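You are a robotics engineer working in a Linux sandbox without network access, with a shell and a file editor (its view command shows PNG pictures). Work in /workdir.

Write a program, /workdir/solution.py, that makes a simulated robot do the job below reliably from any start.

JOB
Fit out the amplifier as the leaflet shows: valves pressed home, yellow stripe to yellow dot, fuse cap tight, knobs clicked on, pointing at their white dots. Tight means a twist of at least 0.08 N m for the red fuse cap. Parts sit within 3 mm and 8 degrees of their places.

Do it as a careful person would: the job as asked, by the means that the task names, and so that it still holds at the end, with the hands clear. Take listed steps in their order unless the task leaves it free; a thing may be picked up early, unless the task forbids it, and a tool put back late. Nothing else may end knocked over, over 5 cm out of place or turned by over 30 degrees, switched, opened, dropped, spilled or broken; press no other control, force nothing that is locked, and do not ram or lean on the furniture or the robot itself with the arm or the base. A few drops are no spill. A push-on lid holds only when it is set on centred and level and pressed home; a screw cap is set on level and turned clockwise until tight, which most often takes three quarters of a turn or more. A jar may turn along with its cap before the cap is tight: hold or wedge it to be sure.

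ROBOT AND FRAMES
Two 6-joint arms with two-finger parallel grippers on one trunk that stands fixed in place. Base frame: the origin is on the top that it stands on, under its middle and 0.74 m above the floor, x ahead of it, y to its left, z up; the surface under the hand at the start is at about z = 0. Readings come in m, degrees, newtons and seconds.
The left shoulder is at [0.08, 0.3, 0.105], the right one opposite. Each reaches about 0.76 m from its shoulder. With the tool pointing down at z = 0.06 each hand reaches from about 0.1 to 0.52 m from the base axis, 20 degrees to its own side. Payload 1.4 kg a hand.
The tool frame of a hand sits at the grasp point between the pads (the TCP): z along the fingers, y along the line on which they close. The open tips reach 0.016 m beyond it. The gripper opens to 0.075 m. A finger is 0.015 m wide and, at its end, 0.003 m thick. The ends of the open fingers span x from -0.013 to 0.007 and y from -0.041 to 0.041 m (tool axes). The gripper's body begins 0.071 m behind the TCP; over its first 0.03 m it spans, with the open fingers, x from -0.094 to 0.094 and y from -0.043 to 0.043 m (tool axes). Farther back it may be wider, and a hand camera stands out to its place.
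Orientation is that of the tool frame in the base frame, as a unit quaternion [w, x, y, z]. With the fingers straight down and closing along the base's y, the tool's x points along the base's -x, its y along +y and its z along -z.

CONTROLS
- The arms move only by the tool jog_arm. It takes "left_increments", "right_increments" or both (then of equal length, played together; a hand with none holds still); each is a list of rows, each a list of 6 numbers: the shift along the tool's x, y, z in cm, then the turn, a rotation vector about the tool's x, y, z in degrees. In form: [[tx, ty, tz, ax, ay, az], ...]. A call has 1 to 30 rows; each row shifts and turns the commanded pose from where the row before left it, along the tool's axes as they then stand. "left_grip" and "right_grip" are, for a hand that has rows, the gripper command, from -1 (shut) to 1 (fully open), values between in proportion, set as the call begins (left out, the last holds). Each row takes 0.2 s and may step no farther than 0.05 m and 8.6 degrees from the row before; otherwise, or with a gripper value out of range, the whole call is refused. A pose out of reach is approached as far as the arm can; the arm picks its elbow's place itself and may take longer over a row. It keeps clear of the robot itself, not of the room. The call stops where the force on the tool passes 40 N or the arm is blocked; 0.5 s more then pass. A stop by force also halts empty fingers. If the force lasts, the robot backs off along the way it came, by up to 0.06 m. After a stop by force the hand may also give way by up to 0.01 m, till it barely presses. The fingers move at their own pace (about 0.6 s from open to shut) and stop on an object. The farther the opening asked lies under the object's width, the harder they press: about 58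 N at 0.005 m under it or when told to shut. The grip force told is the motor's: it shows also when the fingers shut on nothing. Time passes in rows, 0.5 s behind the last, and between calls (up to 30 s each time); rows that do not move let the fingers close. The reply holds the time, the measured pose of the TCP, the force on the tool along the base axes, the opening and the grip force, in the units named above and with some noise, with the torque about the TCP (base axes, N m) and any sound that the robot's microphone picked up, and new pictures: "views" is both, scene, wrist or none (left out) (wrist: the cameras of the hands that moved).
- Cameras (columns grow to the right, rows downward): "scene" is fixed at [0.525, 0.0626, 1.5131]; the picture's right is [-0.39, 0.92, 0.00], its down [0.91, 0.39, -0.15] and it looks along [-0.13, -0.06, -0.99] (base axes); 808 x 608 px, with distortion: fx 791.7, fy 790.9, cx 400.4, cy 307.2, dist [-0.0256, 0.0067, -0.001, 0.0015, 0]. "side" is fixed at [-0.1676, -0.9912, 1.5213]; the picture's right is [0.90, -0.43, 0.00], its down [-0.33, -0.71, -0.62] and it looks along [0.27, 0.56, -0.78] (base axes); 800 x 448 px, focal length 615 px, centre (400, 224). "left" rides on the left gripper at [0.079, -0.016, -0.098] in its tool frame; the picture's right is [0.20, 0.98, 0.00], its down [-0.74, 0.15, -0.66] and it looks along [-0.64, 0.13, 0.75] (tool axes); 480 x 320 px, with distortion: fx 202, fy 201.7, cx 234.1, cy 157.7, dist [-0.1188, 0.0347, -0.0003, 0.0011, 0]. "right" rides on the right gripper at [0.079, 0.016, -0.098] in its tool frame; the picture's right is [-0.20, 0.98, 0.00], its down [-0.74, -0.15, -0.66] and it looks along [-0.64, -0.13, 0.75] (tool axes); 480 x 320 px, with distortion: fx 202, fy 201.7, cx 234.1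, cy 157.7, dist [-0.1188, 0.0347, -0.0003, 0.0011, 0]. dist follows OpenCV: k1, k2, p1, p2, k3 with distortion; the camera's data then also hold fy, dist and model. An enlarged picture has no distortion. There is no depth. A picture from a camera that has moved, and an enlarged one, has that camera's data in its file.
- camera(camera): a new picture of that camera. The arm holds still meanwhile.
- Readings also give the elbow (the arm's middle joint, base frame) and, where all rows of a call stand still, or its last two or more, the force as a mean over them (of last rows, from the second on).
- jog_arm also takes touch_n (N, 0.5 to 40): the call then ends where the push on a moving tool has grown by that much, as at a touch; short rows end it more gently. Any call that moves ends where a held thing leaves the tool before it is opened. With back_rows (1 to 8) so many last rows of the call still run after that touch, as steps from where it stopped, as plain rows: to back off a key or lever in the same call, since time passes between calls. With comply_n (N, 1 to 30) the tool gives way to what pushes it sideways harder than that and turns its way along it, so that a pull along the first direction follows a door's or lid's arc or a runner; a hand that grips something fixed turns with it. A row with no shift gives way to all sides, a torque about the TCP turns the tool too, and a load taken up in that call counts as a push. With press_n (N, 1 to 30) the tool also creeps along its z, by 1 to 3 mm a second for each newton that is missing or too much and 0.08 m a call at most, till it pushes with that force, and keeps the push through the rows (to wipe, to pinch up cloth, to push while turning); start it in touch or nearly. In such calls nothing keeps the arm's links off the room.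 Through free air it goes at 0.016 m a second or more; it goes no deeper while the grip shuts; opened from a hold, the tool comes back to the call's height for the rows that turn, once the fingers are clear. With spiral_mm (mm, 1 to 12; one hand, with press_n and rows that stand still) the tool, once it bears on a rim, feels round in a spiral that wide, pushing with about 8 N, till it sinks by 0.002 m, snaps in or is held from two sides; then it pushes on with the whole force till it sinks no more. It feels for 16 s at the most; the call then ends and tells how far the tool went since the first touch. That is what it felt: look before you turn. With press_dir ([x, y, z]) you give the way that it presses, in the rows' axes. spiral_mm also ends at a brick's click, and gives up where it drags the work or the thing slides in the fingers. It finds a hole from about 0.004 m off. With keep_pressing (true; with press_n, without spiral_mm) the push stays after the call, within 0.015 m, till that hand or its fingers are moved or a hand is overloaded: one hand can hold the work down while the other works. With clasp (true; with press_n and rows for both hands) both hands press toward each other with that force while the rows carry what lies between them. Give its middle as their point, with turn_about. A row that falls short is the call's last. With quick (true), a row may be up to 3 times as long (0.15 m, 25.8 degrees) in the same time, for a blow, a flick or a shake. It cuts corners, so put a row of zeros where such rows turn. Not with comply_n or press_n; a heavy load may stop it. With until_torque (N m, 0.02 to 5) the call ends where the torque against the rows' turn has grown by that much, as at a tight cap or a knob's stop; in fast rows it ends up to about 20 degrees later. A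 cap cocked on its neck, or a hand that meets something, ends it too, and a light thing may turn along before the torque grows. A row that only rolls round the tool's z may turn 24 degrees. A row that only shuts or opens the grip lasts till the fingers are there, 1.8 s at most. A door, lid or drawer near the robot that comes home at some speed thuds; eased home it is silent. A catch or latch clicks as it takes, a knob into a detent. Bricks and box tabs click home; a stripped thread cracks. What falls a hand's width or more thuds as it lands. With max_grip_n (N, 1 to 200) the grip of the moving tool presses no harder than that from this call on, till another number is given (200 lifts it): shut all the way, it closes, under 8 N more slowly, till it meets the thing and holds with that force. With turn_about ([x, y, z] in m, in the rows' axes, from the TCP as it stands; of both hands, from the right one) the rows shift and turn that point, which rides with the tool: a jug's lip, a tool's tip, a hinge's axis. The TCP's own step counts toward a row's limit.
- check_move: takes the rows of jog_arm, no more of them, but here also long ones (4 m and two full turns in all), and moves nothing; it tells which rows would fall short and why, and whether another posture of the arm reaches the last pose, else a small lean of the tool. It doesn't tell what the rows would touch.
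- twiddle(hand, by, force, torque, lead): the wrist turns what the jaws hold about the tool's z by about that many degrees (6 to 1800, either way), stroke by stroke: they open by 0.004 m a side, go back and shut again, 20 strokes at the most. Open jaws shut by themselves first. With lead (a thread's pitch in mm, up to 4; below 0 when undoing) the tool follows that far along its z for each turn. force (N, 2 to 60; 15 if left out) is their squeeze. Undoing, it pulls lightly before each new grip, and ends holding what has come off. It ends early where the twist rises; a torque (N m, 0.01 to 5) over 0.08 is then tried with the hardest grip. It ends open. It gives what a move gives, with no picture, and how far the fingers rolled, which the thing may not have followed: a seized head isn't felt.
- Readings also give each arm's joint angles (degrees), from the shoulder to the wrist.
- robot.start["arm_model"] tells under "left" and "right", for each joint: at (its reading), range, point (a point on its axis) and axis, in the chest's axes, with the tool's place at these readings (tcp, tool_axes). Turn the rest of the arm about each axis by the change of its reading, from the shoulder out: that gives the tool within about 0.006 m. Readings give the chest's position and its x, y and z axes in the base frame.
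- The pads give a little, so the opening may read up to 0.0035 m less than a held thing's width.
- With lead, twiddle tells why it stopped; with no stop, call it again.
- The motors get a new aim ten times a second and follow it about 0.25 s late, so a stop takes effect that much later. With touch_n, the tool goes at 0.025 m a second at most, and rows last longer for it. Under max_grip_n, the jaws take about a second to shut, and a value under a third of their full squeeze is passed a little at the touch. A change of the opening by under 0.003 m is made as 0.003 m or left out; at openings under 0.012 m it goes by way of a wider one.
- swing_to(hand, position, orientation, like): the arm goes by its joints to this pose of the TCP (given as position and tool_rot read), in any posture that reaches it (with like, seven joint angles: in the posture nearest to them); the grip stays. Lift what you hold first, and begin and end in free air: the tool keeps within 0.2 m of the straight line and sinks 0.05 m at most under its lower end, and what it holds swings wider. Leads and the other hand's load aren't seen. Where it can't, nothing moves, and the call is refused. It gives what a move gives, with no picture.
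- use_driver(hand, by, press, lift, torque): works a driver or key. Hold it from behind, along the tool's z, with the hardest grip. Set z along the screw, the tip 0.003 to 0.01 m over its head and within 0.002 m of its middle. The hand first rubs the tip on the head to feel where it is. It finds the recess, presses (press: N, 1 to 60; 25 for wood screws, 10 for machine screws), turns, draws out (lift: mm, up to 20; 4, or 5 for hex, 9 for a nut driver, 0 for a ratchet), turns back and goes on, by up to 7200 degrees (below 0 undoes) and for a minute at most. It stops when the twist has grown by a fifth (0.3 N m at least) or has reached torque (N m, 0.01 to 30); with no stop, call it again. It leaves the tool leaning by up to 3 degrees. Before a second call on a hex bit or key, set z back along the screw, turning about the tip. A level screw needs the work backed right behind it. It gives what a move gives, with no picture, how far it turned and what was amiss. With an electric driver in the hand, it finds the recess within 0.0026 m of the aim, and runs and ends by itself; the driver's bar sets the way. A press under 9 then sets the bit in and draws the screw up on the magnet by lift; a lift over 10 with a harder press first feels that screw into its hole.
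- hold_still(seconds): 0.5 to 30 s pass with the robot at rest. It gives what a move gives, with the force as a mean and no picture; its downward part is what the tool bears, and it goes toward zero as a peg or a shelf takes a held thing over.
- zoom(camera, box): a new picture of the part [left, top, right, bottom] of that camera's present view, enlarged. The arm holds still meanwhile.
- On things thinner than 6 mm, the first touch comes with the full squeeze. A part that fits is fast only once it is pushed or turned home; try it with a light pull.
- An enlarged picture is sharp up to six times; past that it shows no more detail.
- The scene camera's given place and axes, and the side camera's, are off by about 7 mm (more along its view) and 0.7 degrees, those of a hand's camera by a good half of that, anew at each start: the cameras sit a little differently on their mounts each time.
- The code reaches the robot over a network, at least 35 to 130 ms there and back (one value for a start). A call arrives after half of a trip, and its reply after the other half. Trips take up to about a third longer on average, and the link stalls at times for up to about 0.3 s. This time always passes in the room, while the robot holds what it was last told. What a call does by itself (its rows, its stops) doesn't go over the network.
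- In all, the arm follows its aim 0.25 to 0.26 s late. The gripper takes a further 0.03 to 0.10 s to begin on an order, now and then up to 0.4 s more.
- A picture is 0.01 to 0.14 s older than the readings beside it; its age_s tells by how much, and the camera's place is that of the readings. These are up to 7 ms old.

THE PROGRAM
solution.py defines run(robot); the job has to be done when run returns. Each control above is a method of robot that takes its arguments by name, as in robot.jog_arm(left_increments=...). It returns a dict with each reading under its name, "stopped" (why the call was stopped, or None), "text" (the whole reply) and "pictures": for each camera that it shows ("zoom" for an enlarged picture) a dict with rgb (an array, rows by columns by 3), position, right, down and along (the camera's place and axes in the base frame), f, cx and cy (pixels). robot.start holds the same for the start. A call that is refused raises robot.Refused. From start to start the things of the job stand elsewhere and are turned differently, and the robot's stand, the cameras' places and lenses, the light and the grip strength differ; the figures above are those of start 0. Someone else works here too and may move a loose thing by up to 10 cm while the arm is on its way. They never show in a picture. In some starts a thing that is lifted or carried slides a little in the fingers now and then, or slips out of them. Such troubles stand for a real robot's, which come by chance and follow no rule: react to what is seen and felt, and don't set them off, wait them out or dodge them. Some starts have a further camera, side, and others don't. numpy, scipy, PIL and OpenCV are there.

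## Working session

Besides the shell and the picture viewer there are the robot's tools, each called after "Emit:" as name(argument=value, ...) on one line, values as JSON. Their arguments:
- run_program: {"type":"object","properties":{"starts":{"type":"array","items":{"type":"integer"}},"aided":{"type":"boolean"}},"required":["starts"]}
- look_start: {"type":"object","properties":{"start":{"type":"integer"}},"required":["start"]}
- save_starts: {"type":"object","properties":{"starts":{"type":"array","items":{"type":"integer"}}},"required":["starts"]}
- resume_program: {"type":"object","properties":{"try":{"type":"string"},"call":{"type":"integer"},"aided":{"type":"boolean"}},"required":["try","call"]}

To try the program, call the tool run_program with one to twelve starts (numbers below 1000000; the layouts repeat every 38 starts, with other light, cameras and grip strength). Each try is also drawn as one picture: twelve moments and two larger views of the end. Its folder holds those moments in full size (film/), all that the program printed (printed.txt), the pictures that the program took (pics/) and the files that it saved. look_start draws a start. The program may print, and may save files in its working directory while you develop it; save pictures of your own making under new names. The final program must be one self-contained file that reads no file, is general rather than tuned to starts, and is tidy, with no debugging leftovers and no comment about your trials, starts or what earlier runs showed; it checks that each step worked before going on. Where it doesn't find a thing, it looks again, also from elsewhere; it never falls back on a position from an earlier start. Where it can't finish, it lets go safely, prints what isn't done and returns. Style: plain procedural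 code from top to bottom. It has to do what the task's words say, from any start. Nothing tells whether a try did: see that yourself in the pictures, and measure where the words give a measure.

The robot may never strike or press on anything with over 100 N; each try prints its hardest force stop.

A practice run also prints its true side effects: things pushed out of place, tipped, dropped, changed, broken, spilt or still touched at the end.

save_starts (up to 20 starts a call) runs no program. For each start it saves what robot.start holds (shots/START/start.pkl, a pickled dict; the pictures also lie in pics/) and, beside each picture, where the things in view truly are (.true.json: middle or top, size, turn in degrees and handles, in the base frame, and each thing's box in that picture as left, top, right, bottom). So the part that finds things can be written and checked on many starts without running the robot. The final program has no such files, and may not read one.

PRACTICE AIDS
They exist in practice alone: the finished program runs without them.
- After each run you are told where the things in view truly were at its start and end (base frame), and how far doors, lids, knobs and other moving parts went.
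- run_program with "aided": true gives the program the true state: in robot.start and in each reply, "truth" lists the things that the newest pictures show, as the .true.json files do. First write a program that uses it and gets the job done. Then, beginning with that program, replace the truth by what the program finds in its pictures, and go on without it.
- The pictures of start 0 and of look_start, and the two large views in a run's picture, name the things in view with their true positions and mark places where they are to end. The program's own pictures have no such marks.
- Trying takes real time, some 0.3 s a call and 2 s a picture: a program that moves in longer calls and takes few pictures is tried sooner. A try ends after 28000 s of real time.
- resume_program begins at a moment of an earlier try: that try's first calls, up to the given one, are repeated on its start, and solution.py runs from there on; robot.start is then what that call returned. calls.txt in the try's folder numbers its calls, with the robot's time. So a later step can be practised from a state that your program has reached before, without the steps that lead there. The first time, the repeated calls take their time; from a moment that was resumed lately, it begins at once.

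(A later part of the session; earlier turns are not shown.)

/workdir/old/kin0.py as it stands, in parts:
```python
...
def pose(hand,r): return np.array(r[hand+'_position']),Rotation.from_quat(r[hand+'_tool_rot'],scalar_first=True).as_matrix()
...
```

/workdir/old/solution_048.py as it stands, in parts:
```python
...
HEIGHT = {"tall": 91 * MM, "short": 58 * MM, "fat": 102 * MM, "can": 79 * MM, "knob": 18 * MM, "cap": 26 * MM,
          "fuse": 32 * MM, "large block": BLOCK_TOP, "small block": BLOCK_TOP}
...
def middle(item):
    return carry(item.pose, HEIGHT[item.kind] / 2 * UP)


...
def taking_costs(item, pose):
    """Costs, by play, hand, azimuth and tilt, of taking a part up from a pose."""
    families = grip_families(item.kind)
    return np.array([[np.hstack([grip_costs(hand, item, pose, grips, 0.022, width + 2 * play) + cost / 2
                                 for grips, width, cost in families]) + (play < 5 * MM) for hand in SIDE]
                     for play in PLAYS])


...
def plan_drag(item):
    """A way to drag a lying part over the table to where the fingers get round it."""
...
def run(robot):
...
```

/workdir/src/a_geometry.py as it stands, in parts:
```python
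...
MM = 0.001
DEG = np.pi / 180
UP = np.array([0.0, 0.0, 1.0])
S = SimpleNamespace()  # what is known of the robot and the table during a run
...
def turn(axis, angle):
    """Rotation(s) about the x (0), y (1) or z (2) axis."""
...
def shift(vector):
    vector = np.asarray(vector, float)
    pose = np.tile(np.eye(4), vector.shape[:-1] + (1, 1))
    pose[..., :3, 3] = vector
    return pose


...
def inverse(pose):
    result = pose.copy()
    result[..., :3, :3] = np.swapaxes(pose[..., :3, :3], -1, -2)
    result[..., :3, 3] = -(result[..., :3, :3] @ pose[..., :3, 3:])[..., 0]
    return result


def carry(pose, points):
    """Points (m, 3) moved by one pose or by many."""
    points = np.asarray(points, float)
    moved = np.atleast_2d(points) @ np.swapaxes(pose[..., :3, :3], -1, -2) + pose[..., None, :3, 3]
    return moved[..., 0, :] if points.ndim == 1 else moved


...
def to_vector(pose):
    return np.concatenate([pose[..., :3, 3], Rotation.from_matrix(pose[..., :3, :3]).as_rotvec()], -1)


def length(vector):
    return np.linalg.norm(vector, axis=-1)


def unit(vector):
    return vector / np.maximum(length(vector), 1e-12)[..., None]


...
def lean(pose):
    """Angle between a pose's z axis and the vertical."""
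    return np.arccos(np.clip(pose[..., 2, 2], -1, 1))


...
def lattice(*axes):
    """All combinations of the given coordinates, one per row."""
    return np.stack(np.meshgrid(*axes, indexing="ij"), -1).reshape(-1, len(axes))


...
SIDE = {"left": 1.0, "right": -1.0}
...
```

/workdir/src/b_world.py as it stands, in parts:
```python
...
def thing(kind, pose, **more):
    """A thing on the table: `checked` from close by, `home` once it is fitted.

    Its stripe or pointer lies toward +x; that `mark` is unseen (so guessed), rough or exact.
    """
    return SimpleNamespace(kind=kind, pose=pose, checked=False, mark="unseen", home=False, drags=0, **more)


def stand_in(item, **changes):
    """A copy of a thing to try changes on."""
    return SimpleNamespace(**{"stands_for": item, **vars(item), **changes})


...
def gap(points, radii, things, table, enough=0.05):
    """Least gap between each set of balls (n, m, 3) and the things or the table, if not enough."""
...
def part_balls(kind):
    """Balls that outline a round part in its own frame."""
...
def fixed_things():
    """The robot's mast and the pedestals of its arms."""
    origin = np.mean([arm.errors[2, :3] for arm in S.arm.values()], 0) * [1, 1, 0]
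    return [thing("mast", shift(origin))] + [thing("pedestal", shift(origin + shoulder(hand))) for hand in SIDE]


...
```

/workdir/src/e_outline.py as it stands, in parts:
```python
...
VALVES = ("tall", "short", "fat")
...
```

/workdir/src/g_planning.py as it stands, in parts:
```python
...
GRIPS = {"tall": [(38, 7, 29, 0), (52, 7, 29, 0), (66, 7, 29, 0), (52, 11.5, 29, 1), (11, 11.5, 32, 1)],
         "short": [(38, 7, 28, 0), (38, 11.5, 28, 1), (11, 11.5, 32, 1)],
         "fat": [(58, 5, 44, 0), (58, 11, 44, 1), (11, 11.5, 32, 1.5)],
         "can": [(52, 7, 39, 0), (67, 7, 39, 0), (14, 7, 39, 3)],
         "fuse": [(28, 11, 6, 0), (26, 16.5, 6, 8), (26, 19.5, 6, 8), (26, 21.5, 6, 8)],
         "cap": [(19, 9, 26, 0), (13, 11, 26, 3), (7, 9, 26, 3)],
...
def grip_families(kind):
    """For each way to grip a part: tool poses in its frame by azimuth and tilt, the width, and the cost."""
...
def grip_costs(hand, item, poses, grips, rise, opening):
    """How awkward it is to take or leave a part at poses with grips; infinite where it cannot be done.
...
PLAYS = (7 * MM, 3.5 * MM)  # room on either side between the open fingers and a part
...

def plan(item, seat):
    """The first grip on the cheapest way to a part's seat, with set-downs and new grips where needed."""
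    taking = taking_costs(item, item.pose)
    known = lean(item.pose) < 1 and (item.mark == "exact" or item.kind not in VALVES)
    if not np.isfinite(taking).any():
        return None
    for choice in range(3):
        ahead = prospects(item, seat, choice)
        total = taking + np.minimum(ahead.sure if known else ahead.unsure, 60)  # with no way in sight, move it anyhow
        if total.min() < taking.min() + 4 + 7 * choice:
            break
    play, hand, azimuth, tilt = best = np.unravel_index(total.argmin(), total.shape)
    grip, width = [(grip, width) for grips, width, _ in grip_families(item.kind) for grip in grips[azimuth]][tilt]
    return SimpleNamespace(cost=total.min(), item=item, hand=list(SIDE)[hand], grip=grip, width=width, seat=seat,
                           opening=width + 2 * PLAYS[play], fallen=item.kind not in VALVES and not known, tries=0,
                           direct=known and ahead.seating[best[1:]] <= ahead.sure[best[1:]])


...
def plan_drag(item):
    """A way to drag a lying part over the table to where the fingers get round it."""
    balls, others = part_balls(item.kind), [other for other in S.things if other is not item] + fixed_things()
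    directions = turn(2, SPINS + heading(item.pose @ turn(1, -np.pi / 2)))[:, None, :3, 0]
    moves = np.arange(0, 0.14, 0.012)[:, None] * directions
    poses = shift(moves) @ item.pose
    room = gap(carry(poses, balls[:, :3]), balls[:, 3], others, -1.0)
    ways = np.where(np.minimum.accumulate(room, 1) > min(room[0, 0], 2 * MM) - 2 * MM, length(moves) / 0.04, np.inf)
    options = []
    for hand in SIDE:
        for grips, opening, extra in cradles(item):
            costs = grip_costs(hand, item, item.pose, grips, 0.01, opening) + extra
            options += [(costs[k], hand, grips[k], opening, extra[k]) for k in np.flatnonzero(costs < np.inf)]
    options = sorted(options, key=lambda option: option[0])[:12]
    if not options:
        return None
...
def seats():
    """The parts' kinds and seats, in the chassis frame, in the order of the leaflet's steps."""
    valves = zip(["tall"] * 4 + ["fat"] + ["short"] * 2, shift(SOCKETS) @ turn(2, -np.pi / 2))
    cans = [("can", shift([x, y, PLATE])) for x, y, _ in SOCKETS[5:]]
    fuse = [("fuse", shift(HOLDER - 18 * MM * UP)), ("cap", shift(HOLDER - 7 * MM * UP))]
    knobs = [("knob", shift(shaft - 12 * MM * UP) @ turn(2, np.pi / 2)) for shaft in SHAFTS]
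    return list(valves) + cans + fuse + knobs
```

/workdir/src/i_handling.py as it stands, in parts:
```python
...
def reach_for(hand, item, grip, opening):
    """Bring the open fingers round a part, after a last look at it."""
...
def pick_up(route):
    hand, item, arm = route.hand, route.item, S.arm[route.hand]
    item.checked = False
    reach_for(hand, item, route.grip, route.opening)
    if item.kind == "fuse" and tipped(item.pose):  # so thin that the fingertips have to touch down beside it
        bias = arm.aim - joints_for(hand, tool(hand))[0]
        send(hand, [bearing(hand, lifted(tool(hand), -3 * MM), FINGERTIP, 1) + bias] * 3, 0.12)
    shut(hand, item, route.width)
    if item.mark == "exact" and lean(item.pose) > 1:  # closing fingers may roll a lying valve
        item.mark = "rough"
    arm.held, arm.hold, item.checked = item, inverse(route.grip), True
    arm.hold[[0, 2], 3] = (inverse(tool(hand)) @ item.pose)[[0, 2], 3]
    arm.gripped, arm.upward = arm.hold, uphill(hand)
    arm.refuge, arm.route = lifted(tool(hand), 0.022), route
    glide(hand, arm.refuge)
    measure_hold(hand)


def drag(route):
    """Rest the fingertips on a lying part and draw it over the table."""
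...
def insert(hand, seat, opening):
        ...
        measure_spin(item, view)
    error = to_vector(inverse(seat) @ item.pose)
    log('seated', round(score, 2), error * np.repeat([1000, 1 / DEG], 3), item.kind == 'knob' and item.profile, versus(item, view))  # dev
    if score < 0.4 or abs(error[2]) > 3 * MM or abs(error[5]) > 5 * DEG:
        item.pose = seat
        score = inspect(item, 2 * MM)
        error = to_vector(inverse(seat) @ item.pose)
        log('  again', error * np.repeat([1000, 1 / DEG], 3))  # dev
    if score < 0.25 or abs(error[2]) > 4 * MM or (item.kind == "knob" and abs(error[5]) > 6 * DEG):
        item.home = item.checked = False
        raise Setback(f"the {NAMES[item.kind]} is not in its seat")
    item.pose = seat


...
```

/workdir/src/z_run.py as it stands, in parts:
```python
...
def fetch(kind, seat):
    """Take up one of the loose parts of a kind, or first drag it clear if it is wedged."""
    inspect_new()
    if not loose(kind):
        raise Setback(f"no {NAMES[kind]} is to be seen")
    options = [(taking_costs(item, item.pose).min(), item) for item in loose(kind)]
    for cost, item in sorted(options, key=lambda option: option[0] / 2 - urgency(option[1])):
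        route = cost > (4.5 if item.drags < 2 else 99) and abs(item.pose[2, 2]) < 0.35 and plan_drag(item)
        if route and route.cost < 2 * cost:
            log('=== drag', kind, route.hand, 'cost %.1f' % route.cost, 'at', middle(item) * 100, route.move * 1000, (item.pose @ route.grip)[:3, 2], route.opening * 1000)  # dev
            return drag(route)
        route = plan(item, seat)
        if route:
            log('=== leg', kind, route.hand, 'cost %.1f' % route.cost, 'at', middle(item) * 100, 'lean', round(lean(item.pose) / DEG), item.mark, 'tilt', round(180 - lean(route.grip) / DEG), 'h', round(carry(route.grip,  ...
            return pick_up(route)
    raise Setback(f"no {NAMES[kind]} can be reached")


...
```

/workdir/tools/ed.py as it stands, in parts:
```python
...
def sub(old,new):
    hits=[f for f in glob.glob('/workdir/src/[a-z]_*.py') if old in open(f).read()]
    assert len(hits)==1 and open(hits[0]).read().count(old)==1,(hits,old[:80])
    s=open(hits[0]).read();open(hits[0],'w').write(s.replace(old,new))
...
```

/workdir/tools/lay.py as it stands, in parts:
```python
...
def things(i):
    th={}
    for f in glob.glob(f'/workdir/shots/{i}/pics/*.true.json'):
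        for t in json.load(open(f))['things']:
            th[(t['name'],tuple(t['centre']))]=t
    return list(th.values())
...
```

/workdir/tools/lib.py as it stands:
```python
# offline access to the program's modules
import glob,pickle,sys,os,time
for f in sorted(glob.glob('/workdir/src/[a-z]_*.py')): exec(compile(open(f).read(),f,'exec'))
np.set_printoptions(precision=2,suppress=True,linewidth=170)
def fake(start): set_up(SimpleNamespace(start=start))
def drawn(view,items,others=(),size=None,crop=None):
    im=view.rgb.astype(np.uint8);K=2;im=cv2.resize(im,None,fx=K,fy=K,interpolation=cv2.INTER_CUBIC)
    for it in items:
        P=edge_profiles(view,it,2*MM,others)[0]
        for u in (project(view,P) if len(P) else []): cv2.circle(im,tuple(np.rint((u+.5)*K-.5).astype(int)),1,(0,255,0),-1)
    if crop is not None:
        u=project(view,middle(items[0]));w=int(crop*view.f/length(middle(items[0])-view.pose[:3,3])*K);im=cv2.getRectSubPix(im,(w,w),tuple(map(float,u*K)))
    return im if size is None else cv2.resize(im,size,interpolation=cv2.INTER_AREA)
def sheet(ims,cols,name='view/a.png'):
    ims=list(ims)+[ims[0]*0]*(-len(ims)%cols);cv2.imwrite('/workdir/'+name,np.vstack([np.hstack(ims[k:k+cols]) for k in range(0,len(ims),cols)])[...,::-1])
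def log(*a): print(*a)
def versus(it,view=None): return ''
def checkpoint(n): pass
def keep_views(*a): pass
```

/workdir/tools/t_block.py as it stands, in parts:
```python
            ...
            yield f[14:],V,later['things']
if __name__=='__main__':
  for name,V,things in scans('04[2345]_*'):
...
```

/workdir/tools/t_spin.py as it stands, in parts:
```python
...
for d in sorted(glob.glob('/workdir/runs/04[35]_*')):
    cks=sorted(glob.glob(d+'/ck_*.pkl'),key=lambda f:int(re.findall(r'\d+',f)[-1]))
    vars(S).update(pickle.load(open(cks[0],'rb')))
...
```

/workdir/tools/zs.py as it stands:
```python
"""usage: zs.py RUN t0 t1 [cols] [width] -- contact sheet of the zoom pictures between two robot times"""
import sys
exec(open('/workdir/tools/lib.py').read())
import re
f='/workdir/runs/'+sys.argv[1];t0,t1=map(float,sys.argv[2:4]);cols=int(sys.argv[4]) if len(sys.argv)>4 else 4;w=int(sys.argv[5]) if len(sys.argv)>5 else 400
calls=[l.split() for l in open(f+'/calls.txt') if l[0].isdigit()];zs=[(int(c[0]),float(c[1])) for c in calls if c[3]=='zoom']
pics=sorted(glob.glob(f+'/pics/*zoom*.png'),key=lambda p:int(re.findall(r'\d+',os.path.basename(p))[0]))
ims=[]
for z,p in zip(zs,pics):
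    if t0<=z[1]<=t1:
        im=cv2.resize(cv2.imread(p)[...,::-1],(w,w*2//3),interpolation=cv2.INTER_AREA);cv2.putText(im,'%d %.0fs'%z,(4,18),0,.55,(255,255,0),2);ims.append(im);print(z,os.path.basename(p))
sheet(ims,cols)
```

```bash
cd /workdir; export OMP_NUM_THREADS=1 OPENBLAS_NUM_THREADS=1
cat > /tmp/w1.py <<'E'
exec(open('/workdir/tools/lib.py').read())
vars(S).update(pickle.load(open('/workdir/runs/044_start75/ck_260.pkl','rb')))
for it in S.things:
    it.drags=getattr(it,'drags',0)
    print(it.kind,(middle(it) if it.kind in HEIGHT else it.pose[:3,3])*1000,round(lean(it.pose)/DEG),it.pose[:3,2])
S.shunned=[]
for a in S.arm.values():a.held=None
it=min([i for i in S.things if i.kind=='short'],key=lambda i:length(middle(i)-[.505,-.05,.016]))
c=taking_costs(it,it.pose);print(c.min((2,3)))
keep=S.things
for drop in ('can','leaflet','chassis','clutter'):
    S.things=[t for t in keep if t.kind!=drop];print('without',drop,taking_costs(it,it.pose).min((2,3)).ravel())
S.things=[it];print('alone',taking_costs(it,it.pose).min((2,3)).ravel())
S.things=keep
r=plan_drag(it);print(r and (r.cost,r.hand,r.move*1000,(it.pose@r.grip)[:3,2],(it.pose@r.grip)[:3,1],r.opening))
print([ (t.kind,t.pose) for t in keep if t.kind=='leaflet'])
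E
python3 /tmp/w1.py; cat src/a_geometry.py | sed -n 60,195p | grep -v '# dev$'
```

```text
chassis [258.25 -55.52   0.  ] 0 [0. 0. 1.]
leaflet [ 536. -312.    0.] 60 [-0.87 -0.    0.5 ]
small block [ 426.49 -262.68    9.  ] 0 [ 0. -0.  1.]
large block [461.31 224.69   9.  ] 0 [ 0. -0.  1.]
knob [ 275.15 -215.82    9.  ] 0 [-0.  0.  1.]
fat [588.18 243.68  23.75] 98 [-0.19  0.97 -0.14]
knob [ 178.33 -305.59    9.  ] 0 [-0.  0.  1.]
tall [326.2  249.35  15.09] 90 [-0.3   0.95 -0.01]
tall [381.32 420.09  16.29] 92 [ 0.98 -0.17 -0.04]
tall [484.75 373.37  16.23] 92 [-0.29  0.96 -0.03]
short [191.61 134.72  16.79] 96 [ 0.84 -0.53 -0.11]
short [507.61 -44.06  15.65] 94 [ 0.94 -0.34 -0.07]
tall [473.38 195.67  63.5 ] 0 [ 0. -0.  1.]
clutter [   0. -800.    0.] 0 [0. 0. 1.]
[[inf inf]
 [inf inf]]
without can [inf inf inf inf]
without leaflet [ inf 2.97  inf 3.18]
without chassis [0.5 0.5 1.5 1.5]
without clutter [inf inf inf inf]
alone [0.5 0.5 1.5 1.5]
(np.float64(4.1025), 'right', array([-17.01,  94.48,   0.  ]), array([ 0.3 ,  0.24, -0.92]), array([0.34, 0.88, 0.34]), 0.024)
[('leaflet', array([[ 0.  ,  0.5 , -0.87,  0.54],
       [-1.  ,  0.  , -0.  , -0.31],
       [ 0.  ,  0.87,  0.5 ,  0.  ],
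       [ 0.  ,  0.  ,  0.  ,  1.  ]]))]
def carry(pose, points):
    """Points (m, 3) moved by one pose or by many."""
    points = np.asarray(points, float)
    moved = np.atleast_2d(points) @ np.swapaxes(pose[..., :3, :3], -1, -2) + pose[..., None, :3, 3]
    return moved[..., 0, :] if points.ndim == 1 else moved


def from_vector(vector):
    """Pose from a shift and a rotation vector."""
    pose = shift(vector[..., :3])
    pose[..., :3, :3] = Rotation.from_rotvec(vector[..., 3:]).as_matrix()
    return pose


def to_vector(pose):
    return np.concatenate([pose[..., :3, 3], Rotation.from_matrix(pose[..., :3, :3]).as_rotvec()], -1)


def length(vector):
    return np.linalg.norm(vector, axis=-1)


def unit(vector):
    return vector / np.maximum(length(vector), 1e-12)[..., None]


def wrap(angle):
    return (angle + np.pi) % (2 * np.pi) - np.pi


def heading(pose):
    return np.arctan2(pose[..., 1, 0], pose[..., 0, 0])


def lean(pose):
    """Angle between a pose's z axis and the vertical."""
    return np.arccos(np.clip(pose[..., 2, 2], -1, 1))


def in_batches(function, rows, size=1000):
    """A function of many rows, worked out a batch at a time to save memory."""
    return np.concatenate([function(rows[first:first + size]) for first in range(0, max(len(rows), 1), size)])


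def lattice(*axes):
    """All combinations of the given coordinates, one per row."""
    return np.stack(np.meshgrid(*axes, indexing="ij"), -1).reshape(-1, len(axes))


# ---------------------------------------------------------------- arm kinematics

SIDE = {"left": 1.0, "right": -1.0}
OTHER = {"left": "right", "right": "left"}
UPPER_ARM, FOREARM, WRIST = 0.264, np.array([0.245, 0.0, 0.06]), 0.074
FLANGE = turn(1, np.pi / 2) @ shift([0.044, 0.0, 0.1663])
FINGERTIP = 17.5 * MM * UP  # in the tool frame
STIFFNESS = np.array([80.0, 80.0, 80.0, 10.0, 10.0, 10.0])  # N m / rad
LINK_MASS = np.array([1.47, 0.98, 0.87, 0.7])
JOINT_AXIS = (2, 1, 1, 1, 2, 0)
LOW = np.array([-148, -88, -88, -88, -88, -118]) * DEG
HIGH = np.array([148, 118, 85, 88, 88, 118]) * DEG


def shoulder(hand):
    return np.array([0.06, 0.3 * SIDE[hand], 0.105])


def link_frames(hand, joints):
    """Nominal frames of the six joints, then of the tool."""
    steps = (shoulder(hand), [0.02, 0, 0], [0, 0, UPPER_ARM], FOREARM, [WRIST, 0, 0], [0, 0, 0])
    frames = [np.eye(4)]
    for k, step in enumerate(steps):
        frames.append(frames[-1] @ shift(step) @ turn(JOINT_AXIS[k], joints[..., k]))
    return frames[1:] + [frames[-1] @ FLANGE]


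def nominal_joints(hand, pose):
    """Joint angles for a tool pose, and whether the arm is long enough for it."""
    wrist = pose @ inverse(FLANGE)
    reach = wrist[..., :3, 3] - shoulder(hand)
    swing = np.arctan2(reach[..., 1], reach[..., 0])
    axes = turn(2, -swing) @ wrist
    pitch = np.arctan2(-axes[..., 2, 0], axes[..., 0, 0])
    out = np.hypot(reach[..., 0], reach[..., 1]) - 0.02 - WRIST * np.cos(pitch)
    up = reach[..., 2] + WRIST * np.sin(pitch)
    span, fore = np.hypot(out, up), length(FOREARM)
    at_shoulder = (UPPER_ARM ** 2 + span ** 2 - fore ** 2) / (2 * UPPER_ARM * span)
    at_elbow = (span ** 2 - UPPER_ARM ** 2 - fore ** 2) / (2 * UPPER_ARM * fore)
    second = np.arctan2(out, up) - np.arccos(np.clip(at_shoulder, -1, 1))
    third = np.arccos(np.clip(at_elbow, -1, 1)) - np.arctan2(FOREARM[0], FOREARM[2])
    joints = np.stack([swing, second, third, wrap(pitch - second - third),
                       np.arcsin(np.clip(axes[..., 1, 0], -1, 1)),
                       np.arctan2(-axes[..., 1, 2], axes[..., 1, 1])], -1)
    return joints, np.abs(at_elbow) < 1


def joint_torques(frames, point, force):
    """Torque about each joint of a force that acts at a point."""
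    return np.stack([(np.cross(point - frame[..., :3, 3], force) * frame[..., :3, axis]).sum(-1)
                     for frame, axis in zip(frames, JOINT_AXIS)], -1)


def gravity_torques(hand, joints):
    frames = link_frames(hand, joints)
    origin = [frame[..., :3, 3] for frame in frames]
    centres = ((origin[1] + origin[2]) / 2, (origin[2] + origin[3]) / 2, origin[4],
               carry(frames[6], [-0.044, 0, -0.1]))
    return sum(joint_torques(frames, centre, -9.8 * mass * UP) * (np.arange(6) <= last)
               for centre, mass, last in zip(centres, LINK_MASS, (1, 2, 3, 5)))


def true_frames(hand, joints, errors=None):
    """Where the links truly are at these joint readings.

    `errors` has four rows: joint zeros, joint sag per N m, the pose error of
    the arm's base, and that of the camera's mount.
    """
    zero, sag, base, _ = S.arm[hand].errors if errors is None else errors
    base = shift(shoulder(hand)) @ from_vector(base) @ shift(-shoulder(hand))
    return [base @ frame for frame in link_frames(hand, joints + zero + sag * gravity_torques(hand, joints))]


def tool_at(hand, joints):
    return true_frames(hand, joints)[6]


def joints_for(hand, pose):
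    """Joint readings at which the tool truly has a pose, and their room to the joint limits."""
    zero, sag, base, _ = S.arm[hand].errors
    base = shift(shoulder(hand)) @ from_vector(base) @ shift(-shoulder(hand))
    joints, reached = nominal_joints(hand, inverse(base) @ pose)
    joints = joints - zero - sag * gravity_torques(hand, joints - zero)
    bend = np.maximum(joints[..., 2] + np.arctan2(FOREARM[0], FOREARM[2]), 0)
    spare_reach = (UPPER_ARM + length(FOREARM)) * (1 - np.cos(bend / 2)) - 2.5 * MM
    room = np.minimum(np.minimum(joints - LOW, HIGH - joints).min(-1), spare_reach / (2.2 * MM) * DEG)
    return joints, np.where(reached, room, -1.0)
```

```bash
cd /workdir; export OMP_NUM_THREADS=1 OPENBLAS_NUM_THREADS=1; python3 - <<'E'
import cv2,glob,numpy as np
fs=sorted(glob.glob('/workdir/runs/049_start265/film/*'));print(fs)
import re,os
f='/workdir/runs/049_start265'
calls=[l.split() for l in open(f+'/calls.txt') if l[0].isdigit()];zs=[(int(c[0]),float(c[1])) for c in calls if c[3]=='zoom']
pics=sorted(glob.glob(f+'/pics/*zoom*.png'),key=lambda p:int(re.findall(r'\d+',os.path.basename(p))[0]))
P={z[0]:p for z,p in zip(zs,pics)}
ims=[cv2.resize(cv2.imread(P[k]),(600,430)) for k in (625,692,716,726,747,753)]
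cv2.imwrite('/workdir/view/a.png',np.vstack([np.hstack(ims[0::2]),np.hstack(ims[1::2])]))
E
cp shots/37/pics/000_side.png view/b.png 2>/dev/null; ls shots/37/pics
```

```text
['/workdir/runs/049_start265/film/00_0s.png', '/workdir/runs/049_start265/film/01_38s.png', '/workdir/runs/049_start265/film/02_95s.png', '/workdir/runs/049_start265/film/03_138s.png', '/workdir/runs/049_start265/film/04_199s.png', '/workdir/runs/049_start265/film/05_289s.png', '/workdir/runs/049_start265/film/06_450s.png', '/workdir/runs/049_start265/film/07_617s.png', '/workdir/runs/049_start265/film/08_767s.png', '/workdir/runs/049_start265/film/09_903s.png', '/workdir/runs/049_start265/film/10_1116s.png', '/workdir/runs/049_start265/film/11_1248s.png']
000_left.json
000_left.png
000_left.true.json
000_right.json
000_right.png
000_right.true.json
000_scene.json
000_scene.png
000_scene.true.json
000_side.json
000_side.png
000_side.true.json
```

View /workdir/view/a.png

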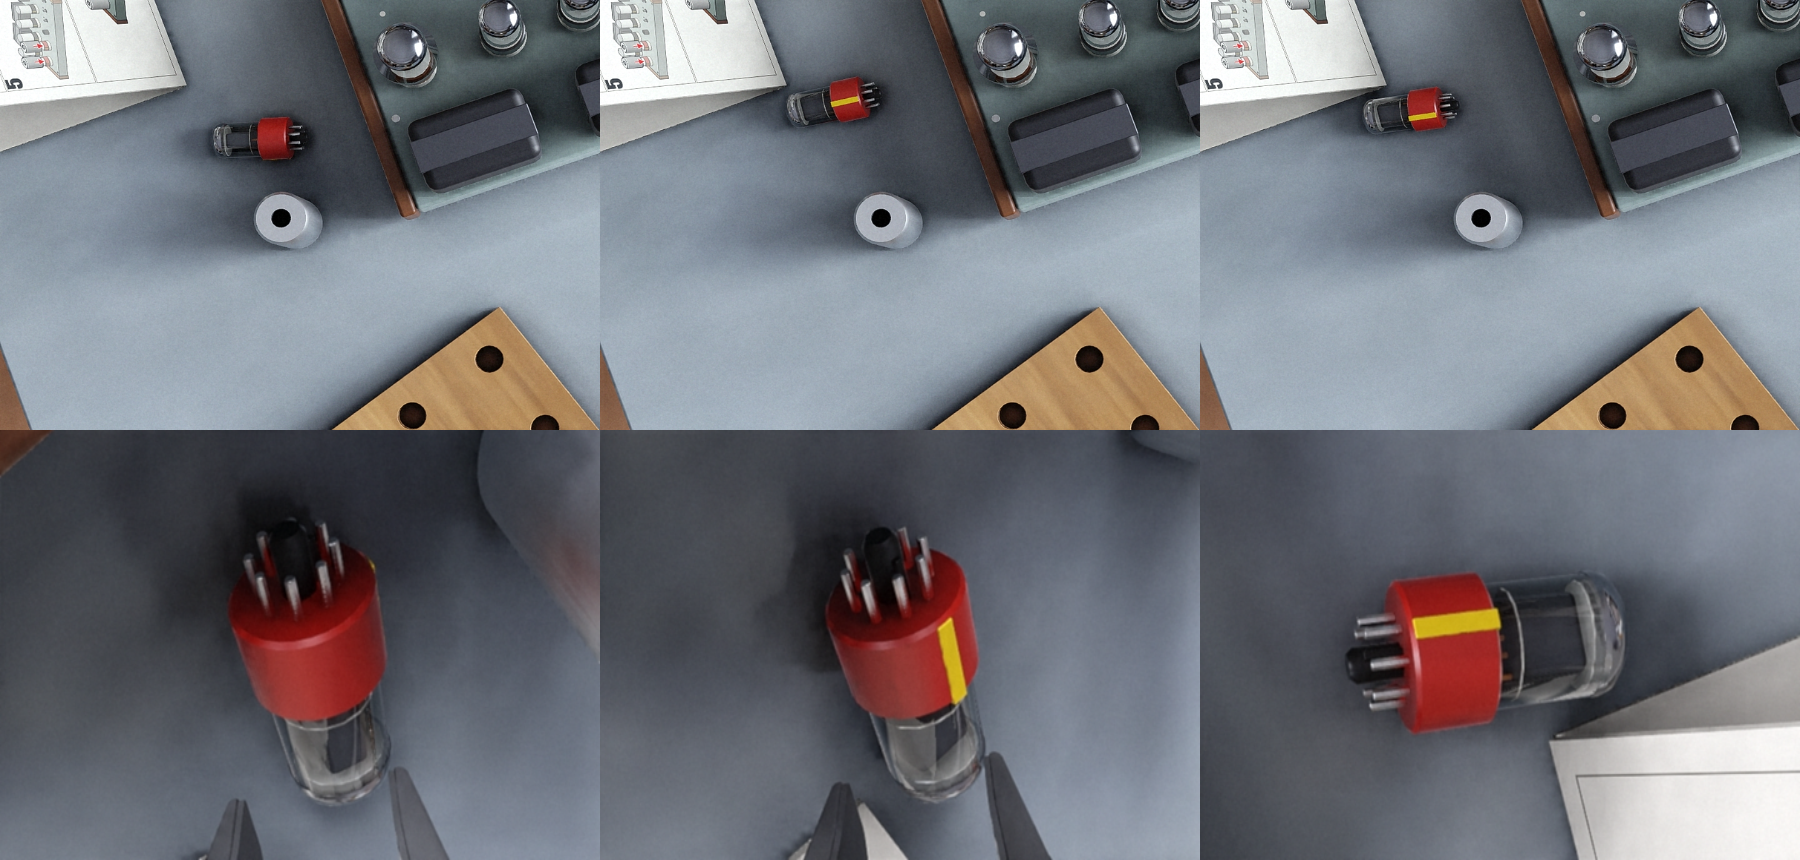

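```bash
cd /workdir; export OMP_NUM_THREADS=1 OPENBLAS_NUM_THREADS=1
cat > tools/t_wedge.py <<'E'
# for each layout's first surveyed state: cheapest grip for each loose part, square-on and skewed
exec(open('/workdir/tools/lib.py').read())
import re
def state(layout):
    ds=[d for d in sorted(glob.glob('/workdir/runs/04[0-7]_start*'))[::-1] if int(d.split('start')[1])%38==layout]
    best=None
    for d in ds:
        for f in sorted(glob.glob(d+'/ck_*.pkl'),key=lambda f:int(re.findall(r'\d+',f)[-1]))[:4]:
            try:s=pickle.load(open(f,'rb'))
            except Exception:continue
            n=sum(t.kind in VALVES and not t.home for t in s['things'])
            if n and (best is None or (n,len(s['things']))>best[0]):best=(n,len(s['things'])),f,s
        if best and best[0][0]>=7 and best[0][1]>=18:break
    if not best:return None
    vars(S).update(best[2]);S.shunned=[]
    for a in S.arm.values():a.held=None
    for t in S.things:t.drags=0
    return best[1]
if __name__=='__main__':
  for layout in range(int(sys.argv[1]),int(sys.argv[2])):
    f=state(layout)
    if not f:print(layout,'none');continue
    out=[];base=list(S.things);order=['tall','fat','short','can','fuse','cap','knob']
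    for it in base:
        if it.kind not in order:continue
        k=order.index(it.kind)
        S.things=[t for t in base if t.kind not in order[:k]]
        for kind,s in seats():
            if kind in order[:k+1] and kind in VALVES+('can',):S.things.append(thing(kind,S.chassis.pose@s))
        c=taking_costs(it,it.pose).min()
        if c>3:out.append('%s %s lean %d cost %.1f'%(it.kind,np.round(middle(it)[:2]*100),lean(it.pose)/DEG,c))
    print(layout,f[14:],len(base),out,flush=True)
E
(python3 tools/t_wedge.py 0 19 > /tmp/a.txt &  python3 tools/t_wedge.py 19 38 > /tmp/b.txt; wait); cat /tmp/a.txt /tmp/b.txt | cut -c1-260
```

```text
0 045_start76/ck_134.pkl 19 []
1 044_start39/ck_268.pkl 14 []
2 045_start78/ck_382.pkl 18 []
3 045_start79/ck_138.pkl 19 []
4 045_start80/ck_136.pkl 19 ['short [23. 35.] lean 94 cost inf']
5 045_start81/ck_134.pkl 19 ['short [ 42. -11.] lean 95 cost inf']
6 045_start82/ck_142.pkl 19 []
7 045_start83/ck_126.pkl 19 []
8 045_start84/ck_140.pkl 19 []
9 045_start85/ck_151.pkl 19 []
10 045_start86/ck_143.pkl 19 ['short [12. 32.] lean 106 cost inf']
11 045_start87/ck_131.pkl 19 []
12 043_start50/ck_179.pkl 19 []
13 042_start51/ck_208.pkl 19 ['short [ 14. -18.] lean 92 cost inf']
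14 042_start52/ck_144.pkl 19 []
15 043_start53/ck_595.pkl 19 []
16 043_start54/ck_147.pkl 19 []
17 none
18 042_start56/ck_139.pkl 19 ['short [29. 27.] lean 97 cost inf']
19 none
20 none
21 none
22 042_start60/ck_142.pkl 19 []
23 none
24 043_start62/ck_123.pkl 19 []
25 043_start63/ck_150.pkl 19 []
26 043_start64/ck_171.pkl 19 []
27 043_start65/ck_162.pkl 19 []
28 043_start66/ck_202.pkl 19 []
29 043_start67/ck_169.pkl 19 []
30 040_start68/ck_124.pkl 19 []
31 042_start69/ck_150.pkl 19 ['fat [58. 24.] lean 82 cost inf']
32 043_start70/ck_176.pkl 19 []
33 047_start71/ck_341.pkl 18 ['knob [ 27. -12.] lean 180 cost 3.1', 'knob [ 29. -21.] lean 89 cost 3.1']
34 044_start72/ck_272.pkl 12 []
35 043_start73/ck_188.pkl 19 ['short [ 40. -34.] lean 93 cost inf']
36 044_start74/ck_261.pkl 12 []
37 044_start75/ck_260.pkl 14 ['short [51. -4.] lean 93 cost inf']
```

```bash
cd /workdir; export OMP_NUM_THREADS=1 OPENBLAS_NUM_THREADS=1
cat > tools/t_skew.py <<'E'
__name__='x';exec(open('/workdir/tools/t_wedge.py').read())
order=['tall','fat','short']
for layout in map(int,sys.argv[1:]):
    state(layout);base=list(S.things)
    for it in base:
        if it.kind not in order:continue
        k=order.index(it.kind)
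        S.things=[t for t in base if t.kind not in order[:k]]+[thing(kind,S.chassis.pose@s) for kind,s in seats() if kind in order[:k+1]]
        if taking_costs(it,it.pose).min()<5:continue
        t0=time.time();res=[]
        others=[o for o in S.things if o is not it]+fixed_things();pb=part_balls(it.kind)
        room0=gap(carry(it.pose,pb[:,:3])[None],pb[:,3],others,-1.)[0]
        across=unit(np.cross(UP,it.pose[:3,2]))
        for fam,((grips,width,cost),G) in enumerate(zip(grip_families(it.kind),GRIPS[it.kind])):
            at=carry(it.pose,G[0]*MM*UP)
            for s in range(-40,41,10):
                for d in (-14,-7,0,7,14):
                    P=shift(at+d*MM*across)@turn(2,s*DEG)@shift(-at)@it.pose
                    room=gap(carry(P,pb[:,:3])[None],pb[:,3],others,-1.)[0]
                    if room<min(room0,0)-2*MM:continue
                    g=grips[np.abs((P@grips)[...,2,1])<.36]
                    op=min((width+26*MM*abs(np.sin(s*DEG)))/np.cos(s*DEG)+2*abs(d)*MM+6*MM,.075)
                    for hand in SIDE:
                        c=grip_costs(hand,stand_in(it),P,g,.022,op)+cost/2   # the item itself stays an obstacle
                        if np.isfinite(c).any():
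                            T=P@g[c.argmin()];res.append((round(c.min()+(s/20)**2+(d/10)**2,1),round(c.min(),1),hand,fam,s,d,round(op*1000),np.round(T[:3,2],1).tolist(),round(room*1000)))
        print(layout,it.kind,np.round(middle(it)*100),'room0 %.0f'%(room0*1000),'n',len(res),'t %.1f'%(time.time()-t0))
        for r in sorted(res)[:3]:print('    ',*r)
E
(python3 tools/t_skew.py 4 5 10 13 > /tmp/a.txt &  python3 tools/t_skew.py 18 31 35 37 > /tmp/b.txt; wait); cat /tmp/a.txt /tmp/b.txt | cut -c1-200
```

```text
4 short [23. 35.  2.] room0 3 n 3 t 1.7
     2.3 2.3 left 1 0 0 34 [0.3, -0.2, -0.9] 3
     2.8 2.3 left 1 0 7 48 [0.2, -0.4, -0.9] 10
     4.2 2.3 left 1 0 14 62 [0.2, -0.4, -0.9] 17
5 short [ 42. -11.   2.] room0 2 n 10 t 1.7
     3.7 2.2 right 1 -20 -7 59 [-0.1, 0.4, -0.9] -1
     4.2 1.2 right 1 -20 -14 73 [-0.1, 0.2, -1.0] 6
     4.5 1.6 right 0 -20 -14 73 [-0.1, 0.2, -1.0] 6
10 short [12. 32.  1.] room0 5 n 0 t 2.5
13 short [ 14. -18.   1.] room0 13 n 2 t 3.2
     5.5 5.2 right 2 10 0 43 [-0.0, -0.1, -1.0] 8
     5.8 5.3 right 2 0 -7 52 [-0.1, -0.1, -1.0] 19
18 short [29. 27.  2.] room0 -1 n 0 t 0.9
31 fat [58. 24.  2.] room0 2 n 3 t 1.2
     4.1 1.8 left 1 30 0 72 [0.1, -0.8, -0.6] 1
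     4.5 1.8 left 1 30 -7 75 [0.0, -0.6, -0.8] 5
     7.1 2.6 left 1 40 -7 75 [0.2, -0.8, -0.6] 2
35 short [ 40. -34.   2.] room0 1 n 0 t 1.6
37 short [51. -4.  2.] room0 28 n 24 t 3.4
     3.1 2.1 right 1 -20 0 45 [0.3, 0.0, -1.0] 26
     3.2 2.9 right 1 -10 0 39 [0.3, 0.1, -1.0] 26
     3.4 1.9 right 1 -20 -7 59 [0.1, 0.2, -1.0] 20
```

```bash
cd /workdir; export OMP_NUM_THREADS=1 OPENBLAS_NUM_THREADS=1; cat tools/ed.py; grep -n "def seats" -B3 src/g_planning.py; sed -n '/^def stripe_profile/,$p' src/f_finding.py | grep -v '# dev$'; python3 tools/zs.py 049_start235 825 915 4 380 | wc -l; awk '$2>=890 && $2<=912' runs/049_start235/calls.txt | tr '\n' ';'
```

```text
import glob
def sub(old,new):
    hits=[f for f in glob.glob('/workdir/src/[a-z]_*.py') if old in open(f).read()]
    assert len(hits)==1 and open(hits[0]).read().count(old)==1,(hits,old[:80])
    s=open(hits[0]).read();open(hits[0],'w').write(s.replace(old,new))
def redef(name,new):
    import re
    for f in glob.glob('/workdir/src/[a-z]_*.py'):
        s=open(f).read();m=re.search(r'^def %s\(.*?(?=^\S|\Z)'%name,s,re.S|re.M) if ('def %s('%name) in s else None
        if m:
            m=re.compile(r'^def %s\(.*?\n(?=\n\n\S|\Z)'%name,re.S|re.M).search(s)
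            open(f,'w').write(s[:m.start()]+(new.strip('\n')+'\n' if new else '')+s[m.end()+(0 if new else 2):]);return
    raise KeyError(name)
269-         "cap": "fuse cap", "knob": "knob"}
270-
271-
272:def seats():
def stripe_profile(item, view, spins):
    """How yellow a valve's base is at each spin, and how squarely that side faces the camera."""
    poses = item.pose @ turn(2, spins)
    points = carry(poses, lattice([16.4], [0], np.linspace(2, 19, 8)) * MM)
    rays = unit(view.pose[:3, 3] - points.mean(1))
    square, across = (poses[:, :3, 0] * rays).sum(1), unit(np.cross(rays, item.pose[:3, 2]))
    seen = in_sight(view, points.reshape(-1, 3), solid_things(item)).reshape(len(spins), -1) & (square > -0.05)[:, None]
    aside = (poses[:, :3, 0] * across).sum(1)[:, None, None]
    beyond = points + across[:, None] * (20 * np.sign(aside) - 16.4 * aside) * MM  # just past the base's edge
    red, green, blue = np.moveaxis(np.nan_to_num(sample(view, np.stack([points, beyond]))) + 10, -1, 0)
    beside = np.percentile(green[0][seen] if seen.any() else green[0], 25)
    yellow, behind = np.clip([np.log(green / beside) / 0.5, (red / blue - 1.1) / 0.2,
                              ((green - blue) / np.maximum(red - blue, 1) - 0.55) / 0.15], 0, 1).prod(0)
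    yellow *= 1 - behind * (np.abs(aside[:, 0]) > 0.85)
    return (yellow * seen).sum(1) / np.maximum(seen.sum(1), 4), square


def pointer_profile(item, view, spins):
    """How plainly a dark line runs over a knob's top at each spin, and how squarely the top faces the camera."""
    line = lattice(np.arange(-3, 3.1, 0.25), np.linspace(2.5, 10, 8), [18.2])[:, [1, 0, 2]] * MM
    points = carry(item.pose @ turn(2, spins), line)
    seen = in_sight(view, points.reshape(-1, 3), solid_things(item)).reshape(len(spins), -1, 8)[:, 8:-8]
    light = np.log(np.nan_to_num(sample(view, points)).mean(-1) + 15).reshape(len(spins), -1, 8)
    ridge = np.minimum(light[:, :-16], light[:, 16:]) - ndimage.uniform_filter1d(light, 7, axis=1)[:, 8:-8]
    square = item.pose[:3, 2] @ unit(view.pose[:3, 3] - middle(item)) - 0.25
    return (ridge * seen).mean(2).max(1), np.full(len(spins), square)


def measure_spin(item, view):
    """Turn a valve or knob about its axis so that its mark lies toward +x; False if the mark does not show."""
    spins = np.arange(0, 360, 1.5) * DEG
    profile, square = (pointer_profile if item.kind == "knob" else stripe_profile)(item, view, spins)
    profile = ndimage.gaussian_filter1d(profile, 1.5, mode="wrap")
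    offsets = wrap(spins - spins[profile.argmax()])
    crest = np.maximum(profile - 0.5 * profile.max(), 1e-9) * (np.abs(offsets) < 25 * DEG)
    plain = np.average(square, weights=crest) > (0.28 if profile.max() > 0.9 else 0.35)
    shows = profile.max() > (0.5 if item.kind == "knob" else 0.68)
    if shows and (plain or item.mark == "unseen"):
        item.pose = item.pose @ turn(2, spins[profile.argmax()] + np.average(offsets, weights=crest))
        item.mark = "exact" if plain else "rough"
    return shows
6
528 893.8 s jog_arm;529 897.1 s jog_arm;530 897.9 s jog_arm;531 897.9 s zoom;532 899.0 s jog_arm;533 899.9 s jog_arm;534 900.7 s jog_arm;535 901.5 s jog_arm;536 902.4 s jog_arm;537 903.2 s jog_arm;538 904.0 s jog_arm;539 904.8 s jog_arm;540 905.9 s jog_arm;541 906.6 s swing_to;542 908.0 s jog_arm;
```

View /workdir/view/a.png

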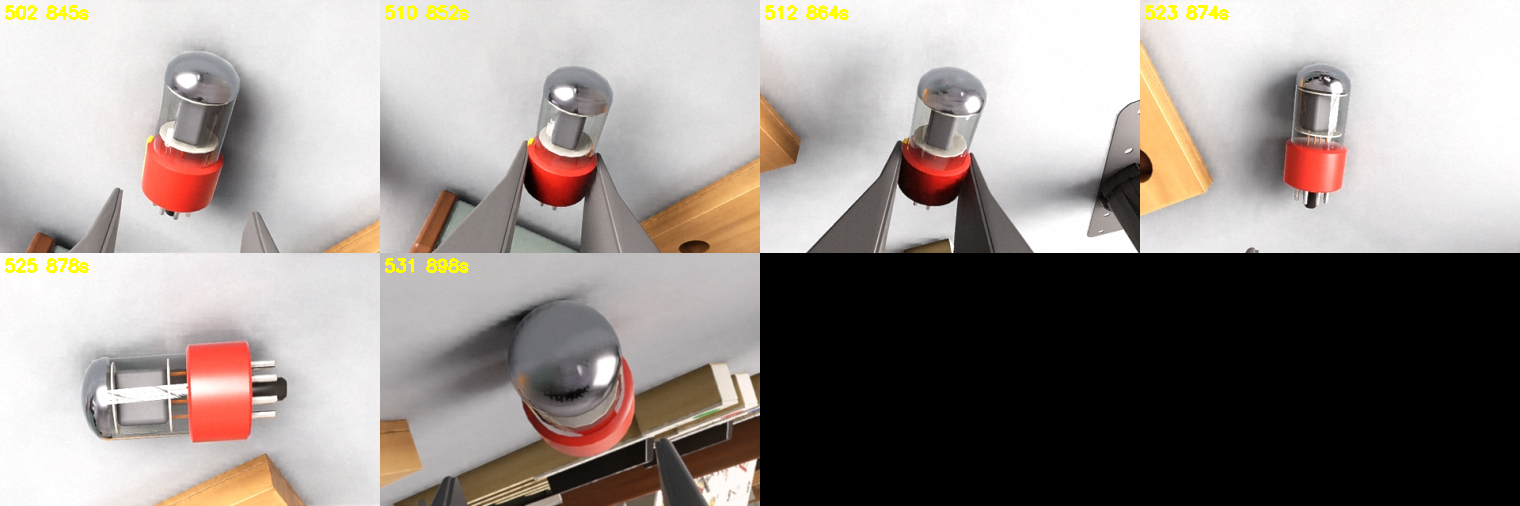

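```bash
cd /workdir; export OMP_NUM_THREADS=1 OPENBLAS_NUM_THREADS=1
python3 - <<'E'
exec(open('/workdir/tools/ed.py').read())
# --- askew grips
sub('''    return SimpleNamespace(cost=total.min(), item=item, hand=list(SIDE)[hand], grip=grip, width=width, seat=seat,
                           opening=width + 2 * PLAYS[play], fallen=item.kind not in VALVES and not known, tries=0,
                           direct=known and ahead.seating[best[1:]] <= ahead.sure[best[1:]])
''','''    return new_route(total.min(), item, seat, list(SIDE)[hand], grip, width, width + 2 * PLAYS[play],
                     direct=known and ahead.seating[best[1:]] <= ahead.sure[best[1:]])


def plan_askew(item, seat):
    """A grip that comes down askew or off centre on a wedged lying part; the closing fingers draw it into line."""
    across, routes = unit(np.cross(UP, item.pose[:3, 2])), []
    least_room = min(room_round(item, item.pose[None])[0], 0) - 2 * MM
    for (grips, width, extra), (height, *_) in zip(grip_families(item.kind), GRIPS[item.kind]):
        pivot = carry(item.pose, height * MM * UP)
        for angle, aside in lattice(np.arange(-40, 41, 10) * DEG, np.arange(-14, 15, 7) * MM):
            pose = shift(pivot + aside * across) @ turn(2, angle) @ shift(-pivot) @ item.pose
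            level = grips[np.abs((pose @ grips)[..., 2, 1]) < 0.36]
            opening = min((width + 26 * MM * abs(np.sin(angle))) / np.cos(angle) + 2 * abs(aside) + 7 * MM, 0.075)
            if not len(level) or room_round(item, pose[None])[0] < least_room:
                continue
            for hand in SIDE:  # with a stand-in, the open fingers have to clear the part itself as well
                costs = grip_costs(hand, stand_in(item), pose, level, 0.022, opening)
                cost = costs.min() + extra / 2 + (angle / (20 * DEG)) ** 2 + (aside / 0.01) ** 2
                routes.append(new_route(cost, item, seat, hand, level[costs.argmin()], width, opening,
                                        skew=inverse(item.pose) @ pose))
    return min(routes, key=lambda route: route.cost, default=None)
''')
sub('''def plan(item, seat):
''','''def room_round(item, poses):
    """The gap that a part would have to other things at each of these poses."""
    balls, others = part_balls(item.kind), [other for other in S.things if other is not item] + fixed_things()
    return gap(carry(poses, balls[:, :3]), balls[:, 3], others, -1.0)


def new_route(cost, item, seat, hand, grip, width, opening, direct=False, skew=np.eye(4)):
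    """How a part is to be taken: `direct` if straight to its seat; the closing fingers move it by `skew`."""
    return SimpleNamespace(cost=cost, item=item, seat=seat, hand=hand, grip=grip, width=width, opening=opening,
                           direct=direct, skew=skew, fallen=item.kind not in VALVES and lean(item.pose) > 1, tries=0)


def plan(item, seat):
''')
sub('''    balls, others = part_balls(item.kind), [other for other in S.things if other is not item] + fixed_things()
    directions =''','''    directions =''')
sub('''    room = gap(carry(poses, balls[:, :3]), balls[:, 3], others, -1.0)
    ways =''','''    room = room_round(item, poses)
    ways =''')
sub('''    reach_for(hand, item, route.grip, route.opening)
    if item.kind == "fuse"''','''    reach_for(hand, item, route.skew @ route.grip, route.opening)
    if item.kind == "fuse"''')
sub('''    arm.held, arm.hold, item.checked = item, inverse(route.grip), True
''','''    arm.held, arm.hold, item.pose, item.checked = item, inverse(route.grip), item.pose @ route.skew, True
''')
s=open('/workdir/src/z_run.py').read()
i=s.index('        route = cost > (4.5');j=s.index('        route = plan(item, seat)')
s=s[:i]+'''        if cost > (4.5 if item.drags < 2 else 99) and abs(item.pose[2, 2]) < 0.35:
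            askew, aside = plan_askew(item, seat), plan_drag(item)
            log('=== wedged', kind, 'cost %.1f' % cost, 'askew', askew and askew.cost, 'drag', aside and aside.cost, 'at', middle(item) * 100)  # dev
            if askew and askew.cost < min(cost, aside.cost + 2 * item.drags if aside else np.inf):
                log('=== askew', askew.hand, to_vector(askew.skew) * np.repeat([1000, 1 / DEG], 3), (item.pose @ askew.skew @ askew.grip)[:3, 2], askew.opening * 1000, askew.width * 1000)  # dev
                return pick_up(askew)
            if aside and aside.cost < 2 * cost:
                log('=== drag', aside.hand, aside.move * 1000, (item.pose @ aside.grip)[:3, 2], aside.opening * 1000)  # dev
                return drag(aside)
'''+s[j:]
s=s.replace('"""Take up one of the loose parts of a kind, or first drag it clear if it is wedged."""','"""Take up one of the loose parts of a kind; a wedged one is gripped askew or first dragged clear."""')
open('/workdir/src/z_run.py','w').write(s)
# --- seated check
sub('''    if score < 0.25 or abs(error[2]) > 4 * MM or (item.kind == "knob" and abs(error[5]) > 6 * DEG):''',
'''    allowed = (8 if S.clicked else 4) * MM  # a snap tells the depth better than a picture does
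    if score < 0.25 or abs(error[2]) > allowed or (item.kind == "knob" and abs(error[5]) > 6 * DEG):''')
E
grep -n "S.clicked" src/*.py | grep -v '# dev$' | cut -c1-170; sed -n '/^def fetch/,/^def fitted/p' src/z_run.py | grep -v '# dev$'; grep -n "strayed" src/*.py | cut -c1-170
```

```text
src/c_motion.py:19:    S.reply, S.clicked = reply, S.clicked or "snap" in str(reply.get("heard"))
src/i_handling.py:282:        if S.clicked or offset(hand, goal)[2] < free - 3 * MM:
src/i_handling.py:334:    ledges, S.clicked = np.array(LEDGES[item.kind]) * MM, False
src/i_handling.py:361:    allowed = (8 if S.clicked else 4) * MM  # a snap tells the depth better than a picture does
src/y_setup.py:15:    S.lens, S.clicked, S.tight, S.strayed = robot.start["pictures"], False, False, set()
def fetch(kind, seat):
    """Take up one of the loose parts of a kind; a wedged one is gripped askew or first dragged clear."""
    inspect_new()
    if not loose(kind):
        raise Setback(f"no {NAMES[kind]} is to be seen")
    options = [(taking_costs(item, item.pose).min(), item) for item in loose(kind)]
    for cost, item in sorted(options, key=lambda option: option[0] / 2 - urgency(option[1])):
        if cost > (4.5 if item.drags < 2 else 99) and abs(item.pose[2, 2]) < 0.35:
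            askew, aside = plan_askew(item, seat), plan_drag(item)
            if askew and askew.cost < min(cost, aside.cost + 2 * item.drags if aside else np.inf):
                return pick_up(askew)
            if aside and aside.cost < 2 * cost:
                return drag(aside)
        route = plan(item, seat)
        if route:
            return pick_up(route)
    raise Setback(f"no {NAMES[kind]} can be reached")


def fitted(kind, seat):
src/f_finding.py:274:    if odd and kind in S.strayed and kind not in VALVES:
src/h_survey.py:15:    S.strayed.add(item.kind)
src/h_survey.py:40:    trials, strayed = [stand_in(item)], item.kind in S.strayed and not item.home
src/h_survey.py:43:    elif item.kind == "can" and strayed:
src/h_survey.py:48:    if (item.kind in BORES and strayed and turn_right_way(item, views)) or max(scores) <= 0.6:
src/h_survey.py:152:        S.ghosts, S.strayed = [], S.strayed | set(filter(missing, kinds))
src/y_setup.py:15:    S.lens, S.clicked, S.tight, S.strayed = robot.start["pictures"], False, False, set()
```

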